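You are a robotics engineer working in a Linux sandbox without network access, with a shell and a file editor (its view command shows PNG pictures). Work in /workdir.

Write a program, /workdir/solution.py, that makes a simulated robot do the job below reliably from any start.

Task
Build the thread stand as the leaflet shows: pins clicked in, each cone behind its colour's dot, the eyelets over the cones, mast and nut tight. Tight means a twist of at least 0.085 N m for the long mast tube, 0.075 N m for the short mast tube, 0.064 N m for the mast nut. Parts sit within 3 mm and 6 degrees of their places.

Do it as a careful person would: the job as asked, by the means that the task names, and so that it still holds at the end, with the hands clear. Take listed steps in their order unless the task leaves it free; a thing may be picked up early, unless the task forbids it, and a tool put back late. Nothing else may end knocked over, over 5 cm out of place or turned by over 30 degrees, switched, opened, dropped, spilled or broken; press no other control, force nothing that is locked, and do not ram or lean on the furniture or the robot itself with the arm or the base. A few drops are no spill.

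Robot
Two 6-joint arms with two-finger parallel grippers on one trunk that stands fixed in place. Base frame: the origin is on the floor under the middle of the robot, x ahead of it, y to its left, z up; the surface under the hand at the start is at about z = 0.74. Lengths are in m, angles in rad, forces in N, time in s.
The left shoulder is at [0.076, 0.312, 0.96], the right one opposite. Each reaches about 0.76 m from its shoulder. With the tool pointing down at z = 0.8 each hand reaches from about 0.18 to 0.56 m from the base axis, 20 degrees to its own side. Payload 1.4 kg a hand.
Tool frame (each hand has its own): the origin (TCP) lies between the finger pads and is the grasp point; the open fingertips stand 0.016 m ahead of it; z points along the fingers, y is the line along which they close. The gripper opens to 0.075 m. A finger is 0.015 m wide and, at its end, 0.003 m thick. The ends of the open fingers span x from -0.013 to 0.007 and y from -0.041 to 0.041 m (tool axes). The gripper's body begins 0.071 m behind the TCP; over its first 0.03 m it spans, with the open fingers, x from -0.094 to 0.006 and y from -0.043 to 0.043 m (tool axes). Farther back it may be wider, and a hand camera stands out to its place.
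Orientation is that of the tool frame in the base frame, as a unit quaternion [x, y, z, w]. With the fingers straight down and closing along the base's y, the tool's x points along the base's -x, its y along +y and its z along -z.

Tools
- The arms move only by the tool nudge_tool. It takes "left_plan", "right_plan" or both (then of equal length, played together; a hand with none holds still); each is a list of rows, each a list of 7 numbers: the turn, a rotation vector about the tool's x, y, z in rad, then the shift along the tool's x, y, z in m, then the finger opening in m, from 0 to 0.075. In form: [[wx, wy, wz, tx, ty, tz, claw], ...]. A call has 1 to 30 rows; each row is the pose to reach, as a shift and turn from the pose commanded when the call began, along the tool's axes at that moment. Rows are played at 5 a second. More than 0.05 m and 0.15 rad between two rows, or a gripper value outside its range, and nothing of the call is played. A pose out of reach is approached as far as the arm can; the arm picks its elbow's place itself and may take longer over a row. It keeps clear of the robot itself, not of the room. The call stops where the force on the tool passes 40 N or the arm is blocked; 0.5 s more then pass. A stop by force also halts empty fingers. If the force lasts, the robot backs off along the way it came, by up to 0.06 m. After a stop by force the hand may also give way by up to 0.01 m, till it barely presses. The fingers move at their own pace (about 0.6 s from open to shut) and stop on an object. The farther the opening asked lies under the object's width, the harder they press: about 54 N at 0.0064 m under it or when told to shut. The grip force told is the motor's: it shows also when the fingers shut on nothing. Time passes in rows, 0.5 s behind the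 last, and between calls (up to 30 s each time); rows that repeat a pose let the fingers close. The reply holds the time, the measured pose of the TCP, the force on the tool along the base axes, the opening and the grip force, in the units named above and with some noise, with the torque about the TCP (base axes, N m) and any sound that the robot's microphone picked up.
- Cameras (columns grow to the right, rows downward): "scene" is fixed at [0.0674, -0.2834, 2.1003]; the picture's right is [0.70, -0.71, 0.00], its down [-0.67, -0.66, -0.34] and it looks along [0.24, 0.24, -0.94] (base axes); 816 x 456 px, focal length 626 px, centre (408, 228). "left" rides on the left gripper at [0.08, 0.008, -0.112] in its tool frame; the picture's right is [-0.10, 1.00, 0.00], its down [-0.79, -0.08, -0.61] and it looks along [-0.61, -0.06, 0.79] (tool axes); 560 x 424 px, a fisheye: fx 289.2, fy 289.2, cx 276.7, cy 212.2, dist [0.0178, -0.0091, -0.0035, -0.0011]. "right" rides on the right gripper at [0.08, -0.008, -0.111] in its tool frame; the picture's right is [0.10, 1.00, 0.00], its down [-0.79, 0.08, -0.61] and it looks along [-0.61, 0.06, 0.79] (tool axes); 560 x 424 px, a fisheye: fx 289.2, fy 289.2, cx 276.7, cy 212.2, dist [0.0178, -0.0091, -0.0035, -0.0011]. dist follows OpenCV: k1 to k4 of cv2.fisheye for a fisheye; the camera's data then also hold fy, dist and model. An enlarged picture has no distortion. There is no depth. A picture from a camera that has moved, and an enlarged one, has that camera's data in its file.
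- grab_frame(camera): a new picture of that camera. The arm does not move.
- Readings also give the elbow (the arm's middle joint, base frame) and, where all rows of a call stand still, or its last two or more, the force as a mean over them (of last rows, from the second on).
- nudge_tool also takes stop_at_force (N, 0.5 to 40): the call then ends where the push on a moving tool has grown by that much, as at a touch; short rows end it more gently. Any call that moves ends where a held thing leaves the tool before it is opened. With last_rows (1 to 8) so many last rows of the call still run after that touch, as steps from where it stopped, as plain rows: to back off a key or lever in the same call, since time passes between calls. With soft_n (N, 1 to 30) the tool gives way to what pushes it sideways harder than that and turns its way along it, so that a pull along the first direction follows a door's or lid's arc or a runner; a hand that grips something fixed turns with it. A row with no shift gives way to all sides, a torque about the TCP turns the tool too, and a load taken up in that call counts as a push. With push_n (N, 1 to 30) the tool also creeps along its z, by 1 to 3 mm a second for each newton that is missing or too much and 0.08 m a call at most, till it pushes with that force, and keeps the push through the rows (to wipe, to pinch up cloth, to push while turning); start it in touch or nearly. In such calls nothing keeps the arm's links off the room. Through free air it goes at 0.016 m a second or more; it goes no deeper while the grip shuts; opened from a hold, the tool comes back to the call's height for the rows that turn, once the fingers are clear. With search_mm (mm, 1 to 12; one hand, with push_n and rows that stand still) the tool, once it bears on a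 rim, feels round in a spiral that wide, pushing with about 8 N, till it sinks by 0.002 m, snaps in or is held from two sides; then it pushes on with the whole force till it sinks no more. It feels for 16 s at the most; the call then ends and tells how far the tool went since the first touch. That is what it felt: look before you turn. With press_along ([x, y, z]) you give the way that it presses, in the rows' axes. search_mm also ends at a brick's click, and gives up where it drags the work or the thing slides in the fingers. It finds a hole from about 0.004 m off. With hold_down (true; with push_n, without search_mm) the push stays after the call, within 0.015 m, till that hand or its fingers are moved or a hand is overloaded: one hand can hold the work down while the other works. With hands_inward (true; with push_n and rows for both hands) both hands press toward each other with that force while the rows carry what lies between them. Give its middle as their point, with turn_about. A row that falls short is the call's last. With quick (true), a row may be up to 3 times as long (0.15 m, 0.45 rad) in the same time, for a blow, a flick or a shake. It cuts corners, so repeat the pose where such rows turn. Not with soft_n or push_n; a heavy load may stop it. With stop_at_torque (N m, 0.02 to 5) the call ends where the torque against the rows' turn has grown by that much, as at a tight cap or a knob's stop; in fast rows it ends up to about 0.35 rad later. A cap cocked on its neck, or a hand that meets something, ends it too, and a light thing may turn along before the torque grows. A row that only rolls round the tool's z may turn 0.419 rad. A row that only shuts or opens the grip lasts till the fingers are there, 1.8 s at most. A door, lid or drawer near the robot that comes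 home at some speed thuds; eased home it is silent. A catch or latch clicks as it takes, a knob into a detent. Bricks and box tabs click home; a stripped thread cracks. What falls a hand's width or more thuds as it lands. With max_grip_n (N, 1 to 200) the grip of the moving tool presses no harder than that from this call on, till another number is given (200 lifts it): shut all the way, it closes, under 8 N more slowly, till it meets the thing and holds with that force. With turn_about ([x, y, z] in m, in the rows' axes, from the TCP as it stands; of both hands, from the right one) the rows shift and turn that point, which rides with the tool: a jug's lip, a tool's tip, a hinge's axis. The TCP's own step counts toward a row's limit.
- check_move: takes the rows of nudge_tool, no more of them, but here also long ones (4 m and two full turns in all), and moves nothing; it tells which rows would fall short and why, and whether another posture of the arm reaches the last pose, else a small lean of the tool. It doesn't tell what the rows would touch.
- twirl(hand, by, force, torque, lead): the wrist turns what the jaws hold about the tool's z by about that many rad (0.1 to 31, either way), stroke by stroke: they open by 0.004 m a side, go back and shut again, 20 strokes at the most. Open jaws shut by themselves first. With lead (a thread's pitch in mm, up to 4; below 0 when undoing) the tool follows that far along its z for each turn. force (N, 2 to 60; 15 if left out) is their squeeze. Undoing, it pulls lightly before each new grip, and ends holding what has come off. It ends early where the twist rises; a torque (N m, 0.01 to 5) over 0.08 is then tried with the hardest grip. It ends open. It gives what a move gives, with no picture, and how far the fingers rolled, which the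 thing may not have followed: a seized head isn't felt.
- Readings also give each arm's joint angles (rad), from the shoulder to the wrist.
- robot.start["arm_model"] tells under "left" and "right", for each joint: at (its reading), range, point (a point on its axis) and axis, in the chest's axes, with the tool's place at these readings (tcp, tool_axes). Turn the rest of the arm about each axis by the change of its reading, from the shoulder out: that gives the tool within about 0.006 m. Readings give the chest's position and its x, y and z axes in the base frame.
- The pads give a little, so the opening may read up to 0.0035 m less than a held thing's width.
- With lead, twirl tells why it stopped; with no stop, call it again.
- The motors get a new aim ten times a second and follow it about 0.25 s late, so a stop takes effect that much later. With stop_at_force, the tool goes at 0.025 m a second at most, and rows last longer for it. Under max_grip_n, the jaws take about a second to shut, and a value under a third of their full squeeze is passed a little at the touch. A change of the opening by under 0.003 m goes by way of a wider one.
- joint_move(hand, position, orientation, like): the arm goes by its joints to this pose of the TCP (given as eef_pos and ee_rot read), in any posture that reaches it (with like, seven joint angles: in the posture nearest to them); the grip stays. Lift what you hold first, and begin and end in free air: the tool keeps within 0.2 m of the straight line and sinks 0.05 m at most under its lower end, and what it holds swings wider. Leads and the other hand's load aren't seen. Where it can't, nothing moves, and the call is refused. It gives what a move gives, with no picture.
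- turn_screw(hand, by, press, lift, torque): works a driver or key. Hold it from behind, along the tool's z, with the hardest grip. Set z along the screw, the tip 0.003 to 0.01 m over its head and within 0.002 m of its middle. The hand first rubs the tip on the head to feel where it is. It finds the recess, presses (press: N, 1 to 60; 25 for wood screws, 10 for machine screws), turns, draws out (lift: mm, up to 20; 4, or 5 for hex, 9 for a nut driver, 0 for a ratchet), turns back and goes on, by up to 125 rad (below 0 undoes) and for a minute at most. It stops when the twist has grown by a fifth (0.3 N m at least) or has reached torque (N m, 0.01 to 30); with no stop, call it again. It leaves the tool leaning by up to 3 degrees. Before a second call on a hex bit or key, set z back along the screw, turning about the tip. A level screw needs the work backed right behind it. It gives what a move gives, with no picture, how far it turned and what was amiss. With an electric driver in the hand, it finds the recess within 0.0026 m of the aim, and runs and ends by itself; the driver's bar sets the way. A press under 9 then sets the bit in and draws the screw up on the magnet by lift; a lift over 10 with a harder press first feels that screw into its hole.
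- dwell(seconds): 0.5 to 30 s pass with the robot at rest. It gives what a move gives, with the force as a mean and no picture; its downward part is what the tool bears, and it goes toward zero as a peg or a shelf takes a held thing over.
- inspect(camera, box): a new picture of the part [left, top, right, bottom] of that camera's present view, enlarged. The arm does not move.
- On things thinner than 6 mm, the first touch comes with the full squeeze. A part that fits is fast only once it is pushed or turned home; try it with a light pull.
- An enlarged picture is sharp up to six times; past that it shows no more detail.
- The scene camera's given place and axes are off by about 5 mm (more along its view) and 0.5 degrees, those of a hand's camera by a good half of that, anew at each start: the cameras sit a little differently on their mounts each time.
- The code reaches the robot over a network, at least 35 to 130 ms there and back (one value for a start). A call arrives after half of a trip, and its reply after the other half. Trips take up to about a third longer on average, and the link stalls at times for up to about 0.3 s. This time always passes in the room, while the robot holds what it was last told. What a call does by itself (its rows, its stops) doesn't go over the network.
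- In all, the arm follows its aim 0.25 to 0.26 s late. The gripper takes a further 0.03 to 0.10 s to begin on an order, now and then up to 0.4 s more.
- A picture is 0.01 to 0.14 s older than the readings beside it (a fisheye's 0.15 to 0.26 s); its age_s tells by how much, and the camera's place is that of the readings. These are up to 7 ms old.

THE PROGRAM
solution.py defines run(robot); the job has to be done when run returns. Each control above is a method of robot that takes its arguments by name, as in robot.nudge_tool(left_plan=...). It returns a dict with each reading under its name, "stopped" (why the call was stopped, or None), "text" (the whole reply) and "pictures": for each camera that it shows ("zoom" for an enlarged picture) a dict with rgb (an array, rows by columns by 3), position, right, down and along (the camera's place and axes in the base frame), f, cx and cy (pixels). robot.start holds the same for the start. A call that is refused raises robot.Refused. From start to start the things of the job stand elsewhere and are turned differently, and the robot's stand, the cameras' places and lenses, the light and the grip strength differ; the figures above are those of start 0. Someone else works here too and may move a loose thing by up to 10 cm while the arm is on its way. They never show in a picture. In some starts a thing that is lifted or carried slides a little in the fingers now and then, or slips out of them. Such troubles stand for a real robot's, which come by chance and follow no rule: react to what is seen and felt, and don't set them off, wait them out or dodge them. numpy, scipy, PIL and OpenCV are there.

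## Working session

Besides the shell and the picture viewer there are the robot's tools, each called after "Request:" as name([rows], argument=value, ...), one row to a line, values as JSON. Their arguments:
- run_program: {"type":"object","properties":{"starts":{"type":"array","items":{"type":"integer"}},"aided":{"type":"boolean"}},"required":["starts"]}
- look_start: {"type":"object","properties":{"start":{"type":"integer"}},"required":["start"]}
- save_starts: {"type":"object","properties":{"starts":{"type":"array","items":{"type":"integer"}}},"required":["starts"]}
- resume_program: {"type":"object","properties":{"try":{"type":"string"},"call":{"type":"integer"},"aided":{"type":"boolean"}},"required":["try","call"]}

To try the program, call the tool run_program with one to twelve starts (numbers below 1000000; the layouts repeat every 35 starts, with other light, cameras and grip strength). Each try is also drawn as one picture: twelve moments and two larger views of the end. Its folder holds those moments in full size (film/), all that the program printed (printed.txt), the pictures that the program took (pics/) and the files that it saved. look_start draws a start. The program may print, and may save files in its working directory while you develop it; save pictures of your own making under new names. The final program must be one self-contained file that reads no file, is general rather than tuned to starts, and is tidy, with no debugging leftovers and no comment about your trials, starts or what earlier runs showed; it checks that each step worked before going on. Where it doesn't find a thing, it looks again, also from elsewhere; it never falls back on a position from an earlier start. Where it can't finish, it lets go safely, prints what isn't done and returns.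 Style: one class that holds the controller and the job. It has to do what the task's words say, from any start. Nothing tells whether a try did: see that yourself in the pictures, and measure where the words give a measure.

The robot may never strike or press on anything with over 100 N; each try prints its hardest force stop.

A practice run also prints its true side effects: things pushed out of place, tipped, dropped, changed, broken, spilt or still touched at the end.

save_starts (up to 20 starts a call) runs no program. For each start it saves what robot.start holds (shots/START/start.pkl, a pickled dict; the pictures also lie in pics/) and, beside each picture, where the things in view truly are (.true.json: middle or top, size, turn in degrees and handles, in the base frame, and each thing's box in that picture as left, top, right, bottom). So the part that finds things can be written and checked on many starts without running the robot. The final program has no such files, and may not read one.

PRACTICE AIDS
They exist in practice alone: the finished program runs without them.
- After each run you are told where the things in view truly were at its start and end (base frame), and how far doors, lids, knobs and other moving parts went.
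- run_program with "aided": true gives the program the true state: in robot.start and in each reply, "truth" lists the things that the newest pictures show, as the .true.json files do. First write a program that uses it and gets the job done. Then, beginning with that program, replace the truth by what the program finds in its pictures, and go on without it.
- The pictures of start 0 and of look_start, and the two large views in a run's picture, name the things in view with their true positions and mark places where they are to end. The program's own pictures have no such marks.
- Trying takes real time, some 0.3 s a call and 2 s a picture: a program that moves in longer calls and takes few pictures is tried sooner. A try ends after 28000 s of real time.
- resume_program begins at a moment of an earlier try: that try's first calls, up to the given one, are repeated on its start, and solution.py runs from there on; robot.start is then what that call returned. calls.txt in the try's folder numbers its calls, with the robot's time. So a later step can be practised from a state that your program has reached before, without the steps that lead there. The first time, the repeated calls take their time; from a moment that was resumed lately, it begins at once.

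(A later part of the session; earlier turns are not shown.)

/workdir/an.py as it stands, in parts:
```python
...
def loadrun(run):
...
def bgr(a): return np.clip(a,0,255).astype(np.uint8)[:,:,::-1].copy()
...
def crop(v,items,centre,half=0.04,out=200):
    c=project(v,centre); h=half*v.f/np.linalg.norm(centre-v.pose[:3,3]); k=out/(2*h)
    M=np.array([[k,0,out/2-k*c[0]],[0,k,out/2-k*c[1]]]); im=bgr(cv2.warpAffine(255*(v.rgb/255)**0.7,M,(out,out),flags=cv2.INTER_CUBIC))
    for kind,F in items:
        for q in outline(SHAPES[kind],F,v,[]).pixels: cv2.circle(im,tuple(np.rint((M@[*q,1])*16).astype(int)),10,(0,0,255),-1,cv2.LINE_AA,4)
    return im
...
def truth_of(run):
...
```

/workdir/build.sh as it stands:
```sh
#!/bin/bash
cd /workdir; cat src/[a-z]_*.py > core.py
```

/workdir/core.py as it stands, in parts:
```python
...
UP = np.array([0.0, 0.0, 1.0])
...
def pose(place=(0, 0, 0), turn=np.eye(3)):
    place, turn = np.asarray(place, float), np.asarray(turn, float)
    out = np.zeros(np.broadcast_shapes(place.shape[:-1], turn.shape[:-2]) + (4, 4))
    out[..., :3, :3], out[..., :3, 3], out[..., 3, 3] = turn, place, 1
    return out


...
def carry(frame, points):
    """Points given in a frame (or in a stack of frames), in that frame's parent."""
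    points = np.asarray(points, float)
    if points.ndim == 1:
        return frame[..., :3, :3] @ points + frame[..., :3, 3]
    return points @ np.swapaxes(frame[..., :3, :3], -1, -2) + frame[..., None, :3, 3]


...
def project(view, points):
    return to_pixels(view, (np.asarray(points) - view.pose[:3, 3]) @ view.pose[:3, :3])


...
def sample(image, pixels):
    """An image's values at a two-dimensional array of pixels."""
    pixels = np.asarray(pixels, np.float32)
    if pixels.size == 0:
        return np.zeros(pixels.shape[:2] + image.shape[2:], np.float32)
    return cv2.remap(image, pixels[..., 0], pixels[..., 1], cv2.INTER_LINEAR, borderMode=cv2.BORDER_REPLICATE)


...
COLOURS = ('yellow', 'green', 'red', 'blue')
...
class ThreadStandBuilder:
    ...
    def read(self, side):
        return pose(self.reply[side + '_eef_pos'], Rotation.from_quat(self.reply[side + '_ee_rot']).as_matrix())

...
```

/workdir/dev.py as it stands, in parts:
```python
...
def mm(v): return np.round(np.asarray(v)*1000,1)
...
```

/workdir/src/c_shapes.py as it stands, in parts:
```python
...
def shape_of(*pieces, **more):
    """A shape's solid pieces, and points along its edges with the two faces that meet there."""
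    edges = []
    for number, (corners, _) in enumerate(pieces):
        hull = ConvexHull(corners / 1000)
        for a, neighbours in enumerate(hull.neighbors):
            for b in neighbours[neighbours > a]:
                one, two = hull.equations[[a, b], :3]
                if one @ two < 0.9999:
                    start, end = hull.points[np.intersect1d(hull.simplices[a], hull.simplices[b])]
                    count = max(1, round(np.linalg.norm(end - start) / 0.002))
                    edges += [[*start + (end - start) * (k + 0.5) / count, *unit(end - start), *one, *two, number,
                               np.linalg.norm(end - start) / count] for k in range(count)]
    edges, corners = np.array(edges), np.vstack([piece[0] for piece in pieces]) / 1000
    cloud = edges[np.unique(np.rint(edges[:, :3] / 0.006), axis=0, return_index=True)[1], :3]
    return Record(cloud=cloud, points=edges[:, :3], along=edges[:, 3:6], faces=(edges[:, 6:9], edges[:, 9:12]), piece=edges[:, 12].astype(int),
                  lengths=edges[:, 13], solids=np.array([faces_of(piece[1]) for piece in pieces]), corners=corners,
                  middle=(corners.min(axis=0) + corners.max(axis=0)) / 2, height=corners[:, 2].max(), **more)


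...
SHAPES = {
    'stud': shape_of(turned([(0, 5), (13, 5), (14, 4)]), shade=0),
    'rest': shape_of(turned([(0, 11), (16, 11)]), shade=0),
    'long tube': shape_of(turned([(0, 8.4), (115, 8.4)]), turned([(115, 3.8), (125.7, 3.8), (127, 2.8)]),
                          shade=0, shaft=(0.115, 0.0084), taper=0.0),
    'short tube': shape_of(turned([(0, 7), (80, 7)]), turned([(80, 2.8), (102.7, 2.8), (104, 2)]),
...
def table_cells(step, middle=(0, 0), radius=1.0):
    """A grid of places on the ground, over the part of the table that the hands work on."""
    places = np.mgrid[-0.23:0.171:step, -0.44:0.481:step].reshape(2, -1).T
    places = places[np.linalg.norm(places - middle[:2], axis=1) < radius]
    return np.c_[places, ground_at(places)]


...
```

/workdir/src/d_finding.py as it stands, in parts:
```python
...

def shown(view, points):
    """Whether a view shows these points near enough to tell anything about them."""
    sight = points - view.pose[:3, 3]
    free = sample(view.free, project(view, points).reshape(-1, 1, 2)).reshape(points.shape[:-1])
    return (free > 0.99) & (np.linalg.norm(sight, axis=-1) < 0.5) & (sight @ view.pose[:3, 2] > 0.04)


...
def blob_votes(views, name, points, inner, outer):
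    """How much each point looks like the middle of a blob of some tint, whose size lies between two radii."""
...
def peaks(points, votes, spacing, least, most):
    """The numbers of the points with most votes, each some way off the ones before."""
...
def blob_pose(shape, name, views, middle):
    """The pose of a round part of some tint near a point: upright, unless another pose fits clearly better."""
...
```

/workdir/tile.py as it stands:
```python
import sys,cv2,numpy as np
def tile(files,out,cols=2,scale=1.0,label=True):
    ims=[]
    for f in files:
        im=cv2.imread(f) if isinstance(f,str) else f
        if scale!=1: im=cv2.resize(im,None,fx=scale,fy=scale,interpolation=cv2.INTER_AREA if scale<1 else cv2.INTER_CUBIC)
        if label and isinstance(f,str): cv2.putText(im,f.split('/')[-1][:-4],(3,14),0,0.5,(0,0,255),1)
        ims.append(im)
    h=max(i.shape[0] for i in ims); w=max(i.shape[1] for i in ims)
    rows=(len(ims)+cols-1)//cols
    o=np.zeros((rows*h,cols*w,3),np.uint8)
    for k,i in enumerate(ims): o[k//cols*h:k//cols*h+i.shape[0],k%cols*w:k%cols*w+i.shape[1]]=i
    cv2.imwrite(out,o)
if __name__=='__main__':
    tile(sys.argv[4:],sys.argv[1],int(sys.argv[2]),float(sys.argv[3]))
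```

View /tmp/o.png

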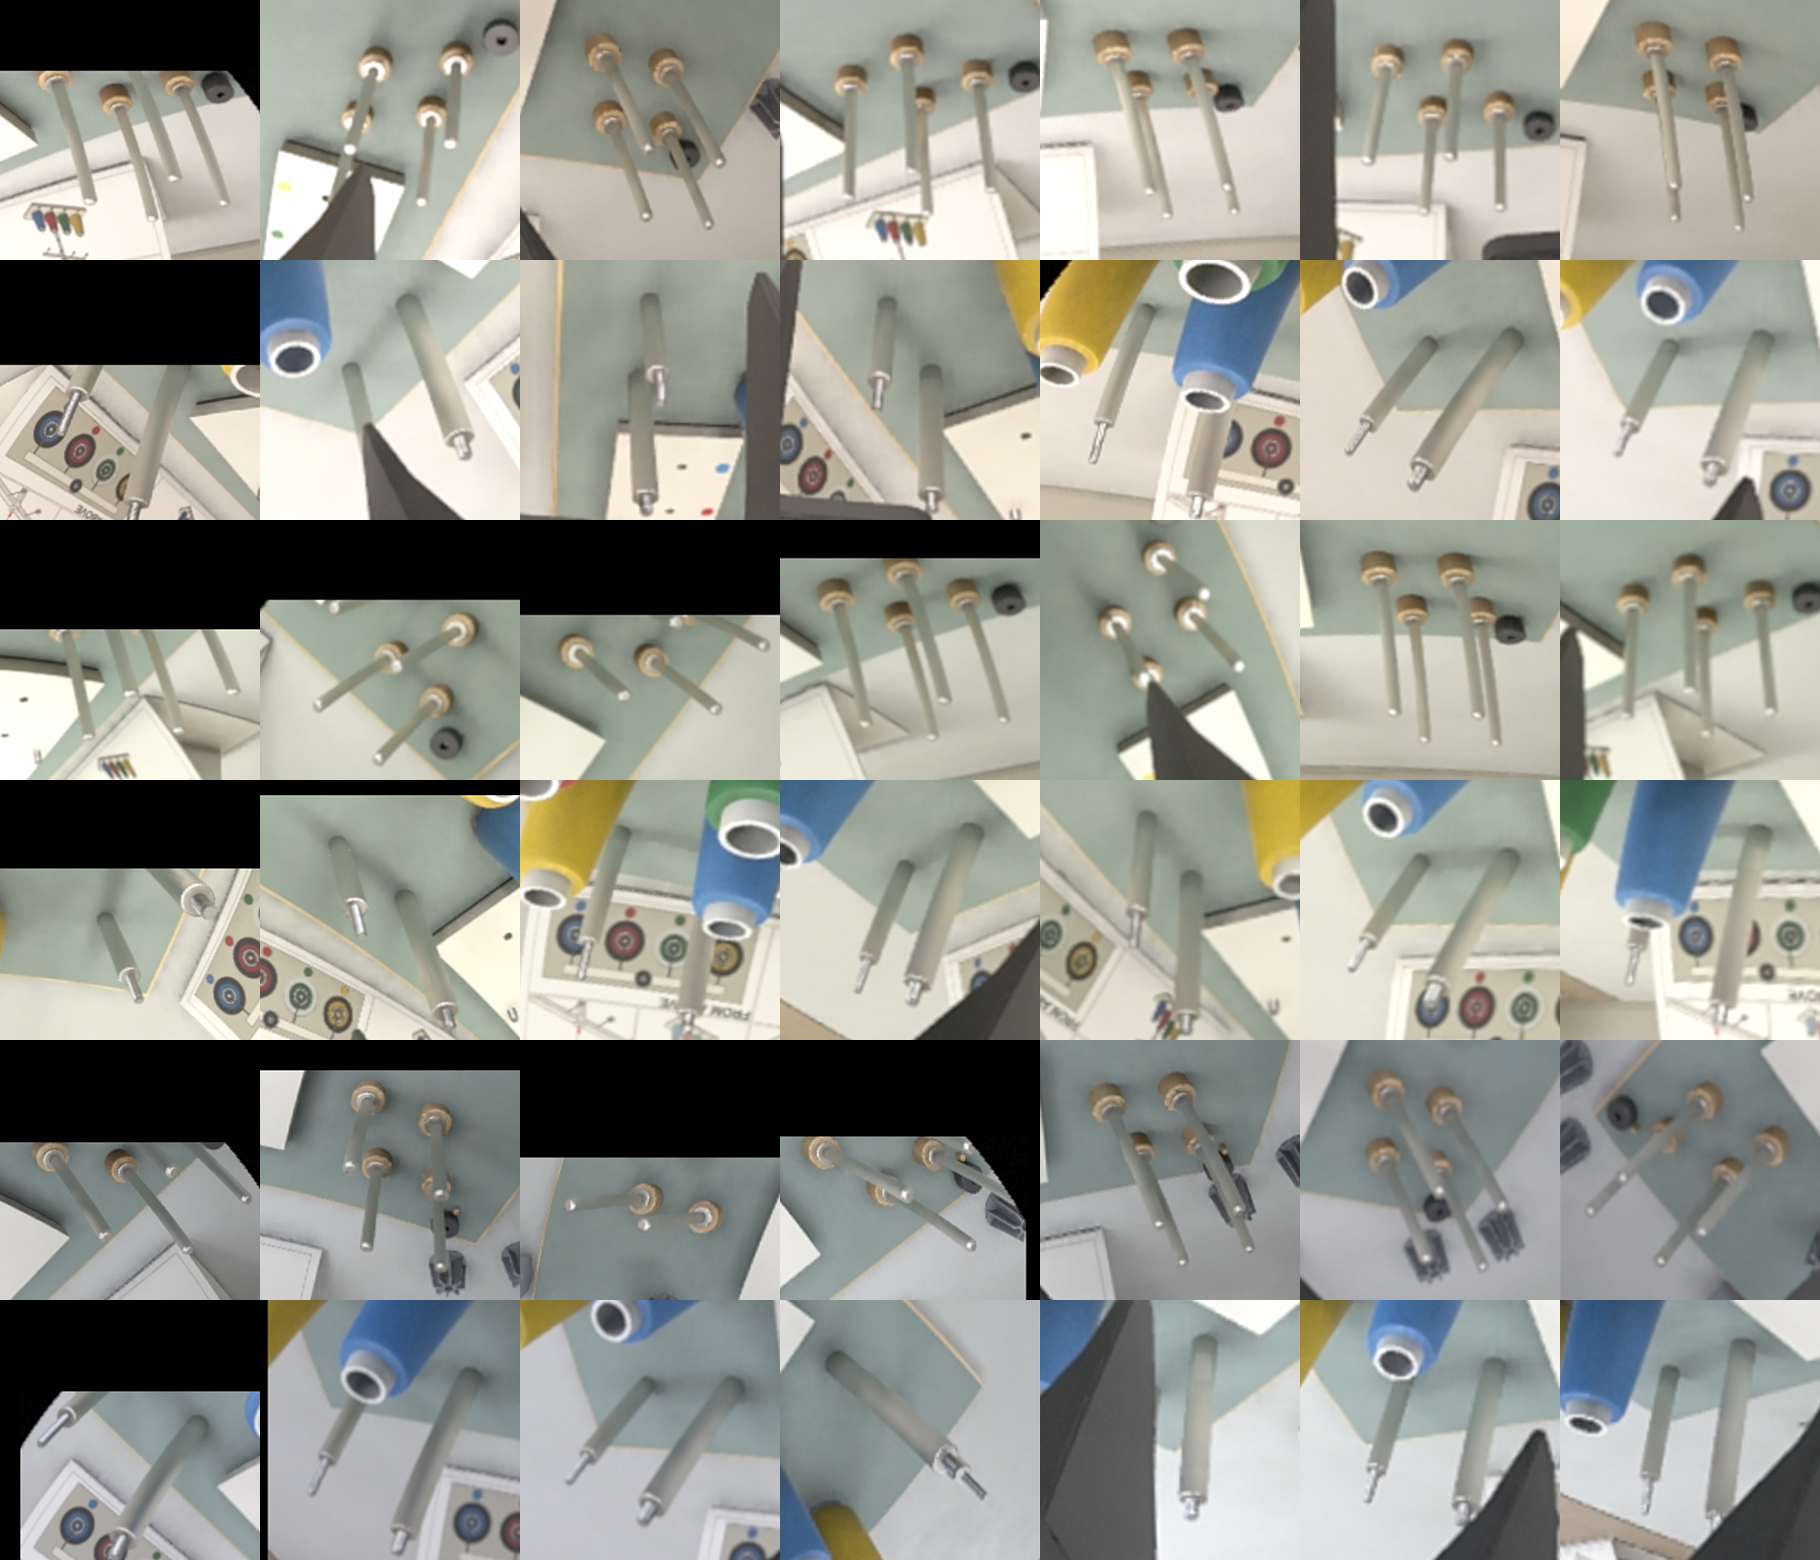

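```bash
cd /workdir && python - <<'E'
import re
s=open('src/d_finding.py').read()
s=s.replace('''def shown(view, points):''','''def glint(view):
    """A map of small corners and bright specks, such as the end of a metal rod shows."""
    if 'glint' not in view.maps:
        light = np.log(cv2.GaussianBlur(view.rgb, (0, 0), 0.7).mean(axis=2) + 25)
        speck = cv2.morphologyEx(light, cv2.MORPH_TOPHAT, cv2.getStructuringElement(cv2.MORPH_ELLIPSE, (9, 9)))
        view.maps['glint'] = cv2.GaussianBlur(cv2.dilate(np.tanh(speck / 0.2), np.ones((3, 3), np.uint8)), (0, 0), 1.0)
    return view.maps['glint']


def without(view, things):
    """A view with some things, each a kind and a pose, left out of what it shows."""
    free = view.free.copy()
    for kind, frame in things:
        for piece in SHAPES[kind].pieces:
            corners = carry(frame, piece)
            if ((corners - view.pose[:3, 3]) @ view.pose[:3, 2]).min() > 0.01:
                cv2.fillConvexPoly(free, cv2.convexHull(np.int32(np.rint(project(view, corners)))), 0)
    return Record(**{**vars(view), 'free': np.minimum(view.free, cv2.erode(free, np.ones((3, 3), np.uint8)))})


def shown(view, points):''')
open('src/d_finding.py','w').write(s)
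s=open('src/c_shapes.py').read()
s=s.replace("corners=corners,\n","corners=corners,\n                  pieces=[piece[1] / 1000 for piece in pieces],\n")
open('src/c_shapes.py','w').write(s)
E
./build.sh; cat > /tmp/q.py <<'E'
import sys; sys.path.insert(0,'/workdir')
from an import *
SETS=['019_start%d'%n for n in (41,42,52,65,58)]+['020_start%d'%n for n in (38,44,50,77,87,63)]
if __name__=='__main__':
  for r in SETS:
    b,V,L=loadrun(r); T=truth_of(r); C=table_cells(0.005); print('==',r); known=[]; t0=time.time()
    def near(p,kind):
        t=min([t for t in T if t.kind==kind] or T,key=lambda t:np.linalg.norm((t.centre-p)[:2])); return t,mm(p-t.centre)
    for c in COLOURS:
        P=C+0.04*UP; k=peaks(P,blob_votes(V,c,P,0.008,0.06),0.05,0.1,1)[0]
        f=blob_pose(SHAPES['cone'],c,V,P[k]); o=f.other
        print('  ',c,near(carry(f.frame,SHAPES['cone'].middle),'cone')[1],'%.2f other %.2f tilt %.0f'%(f.score,o.score,np.degrees(np.arccos(o.frame[2,2])))); known.append(('cone',f.frame))
    W=[without(v,known) for v in V]
    P=C+0.012*UP; votes=blob_votes(W,'dark',P,0.006,0.029)
    for k in peaks(P,votes,0.03,0.3,9):
        f=blob_pose(SHAPES['holder'],'dark',W,P[k]); o=f.other; n=blob_pose(SHAPES['nut'],'dark',W,P[k])
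        t=min(T,key=lambda t:np.linalg.norm((t.centre-P[k])[:2])); 
        if np.linalg.norm((t.centre-P[k])[:2])>0.03: tag='--'
        else: tag='%s t%d'%(t.kind,t.tilt)
        e=lambda f,k:mm(carry(f.frame,SHAPES[k].middle)-t.centre)
        print('   %-11s v%.2f | holder %.2f %s other %.2f tilt %3.0f %s | nut %.2f %s %.2f'%(tag,votes[k],f.score,e(f,'holder'),o.score,np.degrees(np.arccos(o.frame[2,2])),e(o,'holder'),n.score,e(n,'nut'),n.other.score))
    print('  %.1fs'%(time.time()-t0))
E
python /tmp/q.py 2>&1 | grep -v -E '^   (yellow|green|red|blue)' | head -100
```

```text
== 019_start41
   holder t0   v0.92 | holder 0.67 [-0.   1.3  0. ] other 0.67 tilt  93 [-1.3  1.2 -3. ] | nut 0.60 [ -3.7   3.9 -10. ] 0.55
   holder t0   v0.90 | holder 0.66 [-0.2  2.5  0. ] other 0.71 tilt   5 [-0.4  2.4 -3.4] | nut 0.50 [ -8.9  -0.  -10. ] 0.60
   nut t0      v0.87 | holder 0.40 [ 1.6  5.2 10. ] other 0.49 tilt 106 [1.6 6.1 2.5] | nut 0.69 [-0.1  1.2  0. ] 0.73
   holder t19  v0.86 | holder 0.52 [ 0.3  1.  -5. ] other 0.57 tilt   6 [ 0.6 -0.4  3. ] | nut 0.39 [-10.9  -0.5 -15. ] 0.52
   holder t19  v0.84 | holder 0.52 [-0.5  3.7 -5. ] other 0.55 tilt  84 [-1.   6.6 -6.8] | nut 0.42 [ -3.7  15.9 -15. ] 0.50
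   --          v0.83 | holder 0.19 [  4.3  35.6 -33. ] other 0.29 tilt  93 [ -0.2  35.2 -34.7] | nut 0.24 [ -0.9  29.2 -43. ] 0.27
   holder t0   v0.78 | holder 0.55 [ 0.5 10.6  0. ] other 0.60 tilt  98 [-1.2 10.1 -3.2] | nut 0.51 [ -4.2   9.8 -10. ] 0.50
   holder t97  v0.76 | holder 0.43 [ 2.6 -6.   0. ] other 0.53 tilt  86 [ 4.7  2.  -3.3] | nut 0.34 [ 10.8   4.8 -10. ] 0.41
   --          v0.73 | holder 0.31 [  0.6  38.8 -33. ] other 0.40 tilt 108 [ -2.4  29.9 -20. ] | nut 0.31 [  9.2  27.9 -43. ] 0.32
  18.3s
== 019_start42
   holder t0   v0.93 | holder 0.57 [ 2.2 -0.   0. ] other 0.58 tilt   2 [ 1.8  0.  -1.6] | nut 0.44 [ 10.6  -4.  -10. ] 0.46
   holder t0   v0.91 | holder 0.67 [-0.7  2.7  0. ] other 0.69 tilt   6 [-0.4  2.7 -1.1] | nut 0.39 [  6.2  -3.1 -10. ] 0.51
   nut t0      v0.90 | holder 0.39 [-13.    3.1  10. ] other 0.47 tilt  98 [-3.6 -6.7  7. ] | nut 0.66 [-1.   2.6  0. ] 0.69
   holder t0   v0.89 | holder 0.68 [0.2 1.4 0. ] other 0.69 tilt   7 [ 0.4  0.8 -1.7] | nut 0.49 [ 11.5   3.8 -10. ] 0.62
   holder t97  v0.86 | holder 0.59 [1.9 0.4 0. ] other 0.65 tilt  95 [-1.6  1.  -2.2] | nut 0.29 [  9.5  -6.4 -10. ] 0.40
   --          v0.83 | holder 0.22 [-14.8  38.5 -33. ] other 0.30 tilt  99 [ -8.7  36.4 -31.6] | nut 0.24 [ -9.9  26.9 -43. ] 0.27
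   --          v0.75 | holder 0.20 [-12.4  25.1 -33. ] other 0.26 tilt 113 [-11.6  29.5 -34.4] | nut 0.19 [-21.6  23.6 -43. ] 0.23
   --          v0.69 | holder 0.26 [-12.1  35.4 -33. ] other 0.33 tilt 104 [-11.9  34.  -35. ] | nut 0.28 [-13.9  25.9 -43. ] 0.29
   --          v0.68 | holder 0.28 [-13.4 -32.3 -33. ] other 0.37 tilt  92 [-12.4 -36.1 -37.4] | nut 0.34 [-20.2 -31.3 -43. ] 0.38
  13.7s
== 019_start52
   holder t0   v0.94 | holder 0.56 [1.1 0.2 0. ] other 0.57 tilt   3 [ 1.2  0.8 -1.9] | nut 0.40 [ -6.8   1.2 -10. ] 0.46
   holder t97  v0.89 | holder 0.47 [-0.3  1.3  0. ] other 0.55 tilt  75 [1.2 8.9 1.8] | nut 0.41 [ -0.7  21.  -10. ] 0.49
   holder t0   v0.88 | holder 0.74 [-1.7  2.   0. ] other 0.68 tilt  89 [-5.4  1.4 -0.8] | nut 0.53 [ -9.2  -3.2 -10. ] 0.61
   --          v0.87 | holder 0.19 [ -7.1  41.1 -33. ] other 0.25 tilt 113 [ -7.9  41.1 -30.1] | nut 0.25 [  8.4  27.6 -43. ] 0.24
   holder t0   v0.86 | holder 0.74 [-1.7  2.   0. ] other 0.74 tilt   3 [-1.7  2.1 -0.7] | nut 0.38 [  8.7  -0.2 -10. ] 0.50
   holder t0   v0.81 | holder 0.68 [-2.4  2.9  0. ] other 0.70 tilt   5 [-1.7  2.5 -2.6] | nut 0.53 [  1.    9.3 -10. ] 0.54
   holder t0   v0.80 | holder 0.67 [-1.6  2.2  0. ] other 0.63 tilt 122 [-6.2  2.6 -1.1] | nut 0.54 [ -5.8  10.4 -10. ] 0.67
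   nut t0      v0.76 | holder 0.32 [-3.  -1.9 10. ] other 0.39 tilt 101 [-9.8 -5.1  5.6] | nut 0.55 [-0.1  1.8  0. ] 0.57
   holder t97  v0.68 | holder 0.48 [-0.3  1.2  0. ] other 0.45 tilt 105 [ 1.7  0.7 -0.7] | nut 0.24 [  6.   -9.1 -10. ] 0.38
  15.8s
== 019_start65
   holder t0   v0.94 | holder 0.64 [ 1.1 -0.6  0. ] other 0.65 tilt   1 [ 1.3 -0.  -1.8] | nut 0.41 [  2.4  -6.2 -10. ] 0.61
   holder t0   v0.91 | holder 0.62 [1.3 1.3 0. ] other 0.64 tilt 109 [ 2.2  4.2 -4.1] | nut 0.49 [ 10.7   0.  -10. ] 0.56
   holder t0   v0.88 | holder 0.73 [1.5 0.8 0. ] other 0.68 tilt  12 [-2.   2.   5.3] | nut 0.48 [ -9.2   1.2 -10. ] 0.57
   holder t0   v0.87 | holder 0.73 [1.  0.5 0. ] other 0.70 tilt 104 [-1.4  3.2 -1.5] | nut 0.49 [ -2.6   7.6 -10. ] 0.57
   nut t0      v0.85 | holder 0.32 [-4.1  0.6 10. ] other 0.44 tilt 100 [-6.5 -2.4  1.4] | nut 0.56 [0.8 1.3 0. ] 0.60
   --          v0.84 | holder 0.26 [-11.9  26.9 -33. ] other 0.30 tilt  95 [-16.7  29.5 -35.1] | nut 0.18 [-14.8  24.7 -43. ] 0.20
   holder t0   v0.82 | holder 0.70 [1.1 0.6 0. ] other 0.69 tilt   5 [ 1.9  1.1 -1. ] | nut 0.38 [ 10.6   7.9 -10. ] 0.50
   --          v0.79 | holder 0.23 [ -8.9  35.8 -33. ] other 0.33 tilt  98 [ -6.   32.3 -31.2] | nut 0.20 [ -1.6  29.4 -43. ] 0.25
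   holder t0   v0.71 | holder 0.73 [1.5 0.9 0. ] other 0.73 tilt   3 [ 0.9  0.9 -0.5] | nut 0.46 [  2.1   9.9 -10. ] 0.50
  18.7s
== 019_start58
   holder t0   v0.94 | holder 0.59 [1.1 1.8 0. ] other 0.63 tilt   1 [ 1.1  1.1 -2.9] | nut 0.43 [ -1.9  -8.4 -10. ] 0.45
   holder t0   v0.90 | holder 0.59 [1.6 0.6 0. ] other 0.61 tilt   4 [ 1.4  1.5 -2.6] | nut 0.40 [ -4.7   3.5 -10. ] 0.50
   holder t0   v0.89 | holder 0.66 [1.3 1.3 0. ] other 0.68 tilt   2 [ 0.9  1.3 -2.7] | nut 0.50 [  9.9  11.2 -10. ] 0.58
   nut t0      v0.88 | holder 0.41 [-4.5 -1.9 10. ] other 0.48 tilt 117 [-10.    1.1   3.9] | nut 0.60 [0.1 2.3 0. ] 0.63
   holder t0   v0.85 | holder 0.64 [-1.   0.3  0. ] other 0.65 tilt 110 [ 0.5 -0.4 -4.5] | nut 0.58 [ -0.8  -7.7 -10. ] 0.62
   --          v0.84 | holder 0.28 [  5.7  36.9 -33. ] other 0.33 tilt 105 [  0.9  36.6 -34. ] | nut 0.27 [  2.8  25.7 -43. ] 0.31
   --          v0.82 | holder 0.17 [ -1.7  35.9 -33. ] other 0.28 tilt  99 [  0.9  33.6 -36.6] | nut 0.18 [ -3.9  28.9 -43. ] 0.24
   --          v0.80 | holder 0.42 [137.4   0.2 -57. ] other 0.63 tilt  47 [133.3   2.2 -47. ] | nut 0.22 [121.7  -2.1 -67. ] 0.36
   --          v0.75 | holder 0.34 [-13.7 -39.1 -33. ] other 0.40 tilt  95 [-26.6 -38.2 -41.2] | nut 0.24 [-33.9 -28.6 -43. ] 0.29
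  16.6s
== 020_start38
   holder t20  v0.94 | holder 0.67 [ 3.3  1.  -5. ] other 0.75 tilt  18 [ 2.2  0.3 -0.2] | nut 0.49 [  7.1   9.4 -15. ] 0.55
   holder t0   v0.93 | holder 0.71 [ 1.6 -0.3  0. ] other 0.72 tilt  10 [2.2 0.3 0.3] | nut 0.51 [  5.5  -0.7 -10. ] 0.59
   holder t0   v0.92 | holder 0.65 [2.1 0.3 0. ] other 0.66 tilt   3 [ 2.2  0.1 -1.7] | nut 0.51 [  0.    9.1 -10. ] 0.53
   holder t0   v0.90 | holder 0.70 [ 1.5 -0.8  0. ] other 0.70 tilt  18 [-2.4  0.9  1.1] | nut 0.47 [-11.8   4.2 -10. ] 0.62
   nut t0      v0.86 | holder 0.35 [-15.7  -0.8  10. ] other 0.46 tilt 111 [-9.6  1.7  2.5] | nut 0.68 [-0.   0.9  0. ] 0.69
   --          v0.70 | holder 0.27 [-10.9 -31.1 -33. ] other 0.32 tilt  10 [-13.2 -31.4 -38.9] | nut 0.17 [-19.2 -20.5 -43. ] 0.22
   --          v0.70 | holder 0.20 [ -6.2  32.4 -33. ] other 0.28 tilt 110 [ -3.5  35.5 -31.5] | nut 0.00 [-11.5  26.8 -43. ] 0.25
   holder t20  v0.69 | holder 0.67 [ 3.4  1.2 -5. ] other 0.67 tilt  85 [ 3.8  0.2 -2.7] | nut 0.39 [ 11.5  -7.9 -15. ] 0.54
   cone t0     v0.67 | holder 0.09 [-18.8  18.8 -33. ] other 0.20 tilt  94 [-18.7  20.9 -33.4] | nut 0.15 [-25.5  12.7 -43. ] 0.26
  16.1s
== 020_start44
   holder t20  v0.94 | holder 0.71 [ 4.4  2.2 -5. ] other 0.77 tilt  19 [ 0.9  0.8 -0.2] | nut 0.47 [  1.2   1.  -15. ] 0.59
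   holder t0   v0.93 | holder 0.68 [ 0.3 -0.2  0. ] other 0.69 tilt 102 [-5.7 -0.2 -0.9] | nut 0.55 [ -3.8   7.4 -10. ] 0.61
   holder t0   v0.92 | holder 0.58 [1.4 1.8 0. ] other 0.64 tilt   6 [ 1.4  2.4 -4.3] | nut 0.43 [ -1.9  10.8 -10. ] 0.46
   holder t0   v0.90 | holder 0.67 [  5.3   1.1 -11. ] other 0.77 tilt  19 [ 2.   0.6 -3.9] | nut 0.46 [ 17.3   3.4 -21. ] 0.51
   nut t0      v0.87 | holder 0.41 [-6.8 -1.2 10. ] other 0.51 tilt 107 [-8.7 -0.4  0. ] | nut 0.65 [0.4 1.1 0. ] 0.70
   holder t0   v0.86 | holder 0.67 [ 1.1 -0.1  0. ] other 0.69 tilt   2 [ 2.3  0.4 -2.8] | nut 0.54 [  1.8  -9.  -10. ] 0.62
   holder t0   v0.83 | holder 0.63 [ 0.3 -0.1  0. ] other 0.59 tilt 107 [ 3.4  2.8 -4.5] | nut 0.52 [  0.1   7.6 -10. ] 0.52
   --          v0.82 | holder 0.23 [ -6.4  30.6 -33. ] other 0.33 tilt 111 [-11.1  29.  -37.2] | nut 0.28 [ -7.7  28.1 -43. ] 0.31
   --          v0.73 | holder 0.27 [-12.  -27.6 -33. ] other 0.36 tilt  89 [-24.7 -23.6 -34.2] | nut 0.23 [-12.6 -33.7 -43. ] 0.29
  17.1s
== 020_start50
   holder t0   v0.95 | holder 0.70 [-0.5  0.8  0. ] other 0.72 tilt   9 [ 1.5  0.1 -2.8] | nut 0.43 [ -9.   -7.3 -10. ] 0.61
   holder t0   v0.94 | holder 0.64 [-0.1  0.8  0. ] other 0.67 tilt 114 [-3.1 -2.2 -5. ] | nut 0.52 [ -6.1   3.1 -10. ] 0.58
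   nut t0      v0.92 | holder 0.35 [-4.6  5.1 10. ] other 0.48 tilt  87 [-8.4 -2.   4.7] | nut 0.78 [-0.  0.  0.] 0.79
   holder t0   v0.89 | holder 0.59 [-0.7 -0.5  0. ] other 0.62 tilt  95 [ 2.7  2.7 -3.2] | nut 0.48 [ -4.3   5.8 -10. ] 0.54
   holder t20  v0.86 | holder 0.54 [ 2.3  0.8 -5. ] other 0.65 tilt  26 [ 0.8 -1.6 -0.7] | nut 0.53 [ -2.7  -5.6 -15. ] 0.60
   --          v0.79 | holder 0.21 [-10.   27.6 -33. ] other 0.24 tilt  73 [-11.1  26.9 -35.9] | nut 0.17 [-11.   28.6 -43. ] 0.18
   holder t0   v0.77 | holder 0.64 [-0.1  0.8  0. ] other 0.63 tilt 107 [ 1.6  3.9 -2.1] | nut 0.44 [ -4.5   5.2 -10. ] 0.55
   cone t0     v0.67 | holder 0.14 [-17.   28.3 -33. ] other 0.18 tilt  99 [-19.3  24.6 -32.2] | nut 0.13 [-26.3  11.9 -43. ] 0.22
   --          v0.67 | holder 0.32 [ -1.6  41.  -33. ] other 0.50 tilt  95 [ -6.4  29.1 -22.3] | nut 0.28 [  7.7  29.9 -43. ] 0.30
  16.7s
== 020_start77
   holder t0   v0.92 | holder 0.69 [ 1.2 -0.3  0. ] other 0.71 tilt   4 [ 1.  -0.3 -1.8] | nut 0.51 [  0.8   7.4 -10. ] 0.57
   holder t0   v0.90 | holder 0.64 [ 2.7 -1.5  0. ] other 0.69 tilt   6 [ 1.9 -1.8 -4.7] | nut 0.48 [ -0.9   9.3 -10. ] 0.51
   nut t0      v0.89 | holder 0.40 [-7.4 -2.5 10. ] other 0.45 tilt 106 [-6.3 -0.4  2.6] | nut 0.57 [ 1.3 -0.   0. ] 0.63
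   holder t0   v0.88 | holder 0.61 [1.  0.7 0. ] other 0.69 tilt   3 [ 1.9  0.2 -6.8] | nut 0.44 [  2.2  11.7 -10. ] 0.51
   --          v0.75 | holder 0.28 [-12.3 -36.6 -33. ] other 0.40 tilt  87 [-19.8 -36.3 -37.6] | nut 0.22 [-17.6 -24.  -43. ] 0.24
   holder t97  v0.75 | holder 0.45 [ 4.2 -0.1  0. ] other 0.61 tilt  91 [ 0.6  0.1 -7.4] | nut 0.27 [ -2.8   5.2 -10. ] 0.50
   --          v0.74 | holder 0.19 [-12.6  41.3 -33. ] other 0.24 tilt  25 [-11.9  43.2 -24.7] | nut 0.18 [-10.8  29.9 -43. ] 0.21
   --          v0.67 | holder 0.10 [ 29.4 -22.2 -33. ] other 0.24 tilt  93 [ 17.5 -23.6 -30.5] | nut 0.08 [ 29.2  -6.7 -43. ] 0.10
   --          v0.61 | holder 0.22 [-13.2  27.7 -33. ] other 0.27 tilt 107 [-16.9  27.7 -38.9] | nut 0.18 [-26.7  20.4 -43. ] 0.25
  15.2s
== 020_start87
```

```bash
cd /workdir && cat > /tmp/v.py <<'E'
import sys; sys.path.insert(0,'/workdir')
from an import *
ims=[]
for r,sel in (('020_start77',[97]),('019_start41',[97,19,0]),('019_start52',[97,0]),('020_start50',[20])):
    b,V,L=loadrun(r); T=truth_of(r)
    for s in sel:
        t=[t for t in T if t.kind=='holder' and t.tilt==s][0]; c=t.centre
        vs=sorted([v for v in V if shown(v,c[None])[0]],key=lambda v:np.linalg.norm(v.pose[:3,3]-c))[:8]
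        row=[crop(v,[],c,0.034,190) for v in vs]
        for im,v in zip(row,vs): cv2.putText(im,'%d t%d'%(1000*np.linalg.norm(v.pose[:3,3]-c),s),(2,12),0,0.45,(0,0,255),1)
        ims+=row+[np.zeros((190,190,3),np.uint8)]*(8-len(row))
tile(ims,'/tmp/o.png',8,1)
E
python /tmp/v.py
```

```text
(no output)
```

View /tmp/o.png

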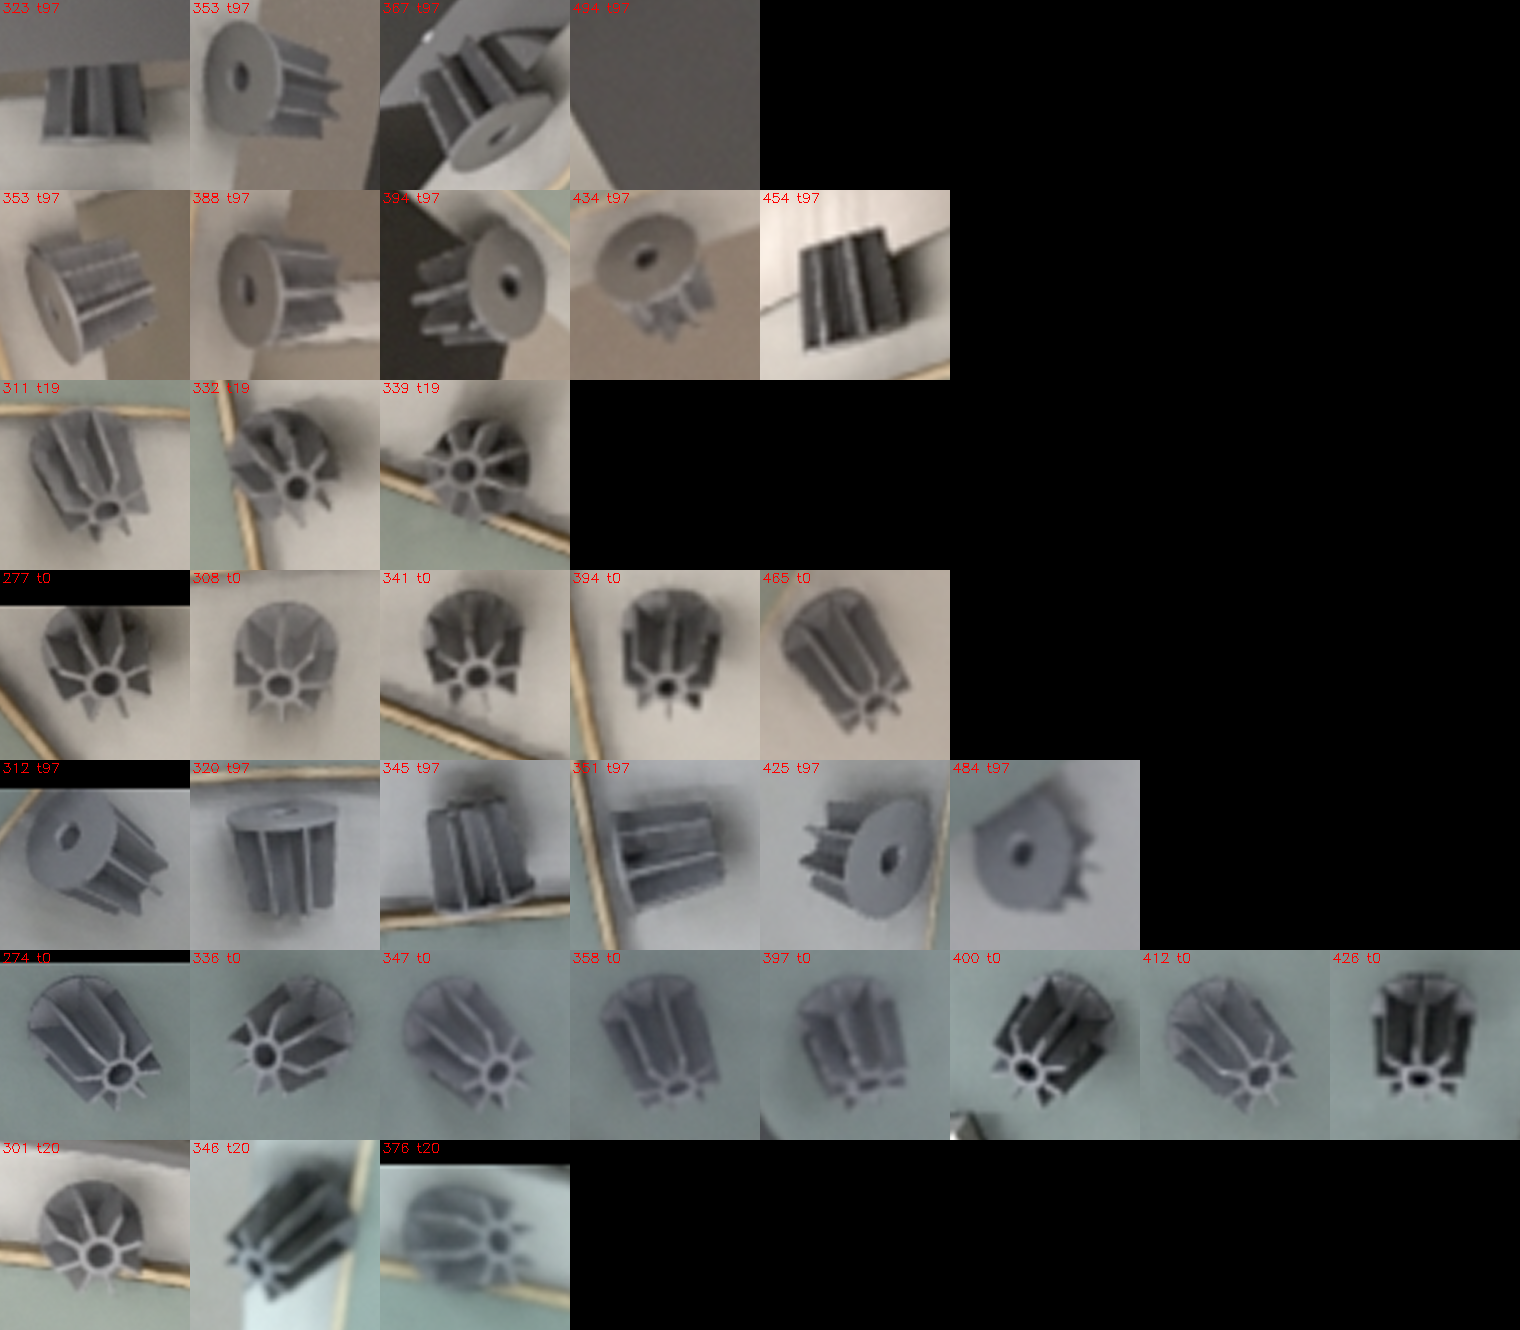

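```bash
cd /workdir && cat > /tmp/v.py <<'E'
import sys; sys.path.insert(0,'/workdir')
from an import *
from q import SETS
ims=[]
for r in SETS[:10]:
    b,V,L=loadrun(r)
    xs=np.arange(-0.42,0.42,0.002); 
    G=np.stack(np.meshgrid(np.arange(0.3,0.05,-0.002),-xs,indexing='ij'),axis=-1); G=np.concatenate([G,np.full(G.shape[:2]+(1,),TABLE)],axis=-1)
    st=[]
    for v in V:
        p=project(v,G); im=sample(v.rgb,p); f=sample(v.free,p)>0.99; f&=((G-v.pose[:3,3])@v.pose[:3,2]>0.05); im[~f]=np.nan; st.append(im)
    im=bgr(np.nan_to_num(np.nanmedian(st,axis=0)))
    for y in range(-400,401,100): x=int((0.42-y/1000)/0.002); cv2.line(im,(x,0),(x,8),(0,0,255)); cv2.putText(im,str(y),(x-10,20),0,0.3,(0,0,255))
    for x in range(100,300,50): y=int((0.3-x/1000)/0.002); cv2.line(im,(0,y),(8,y),(0,0,255)); cv2.putText(im,str(x),(10,y+3),0,0.3,(0,0,255))
    cv2.putText(im,r,(40,118),0,0.4,(255,0,0)); ims.append(im)
tile(ims,'/tmp/o.png',2,2)
E
cd /tmp && python -W ignore /tmp/v.py
```

```text
(no output)
```

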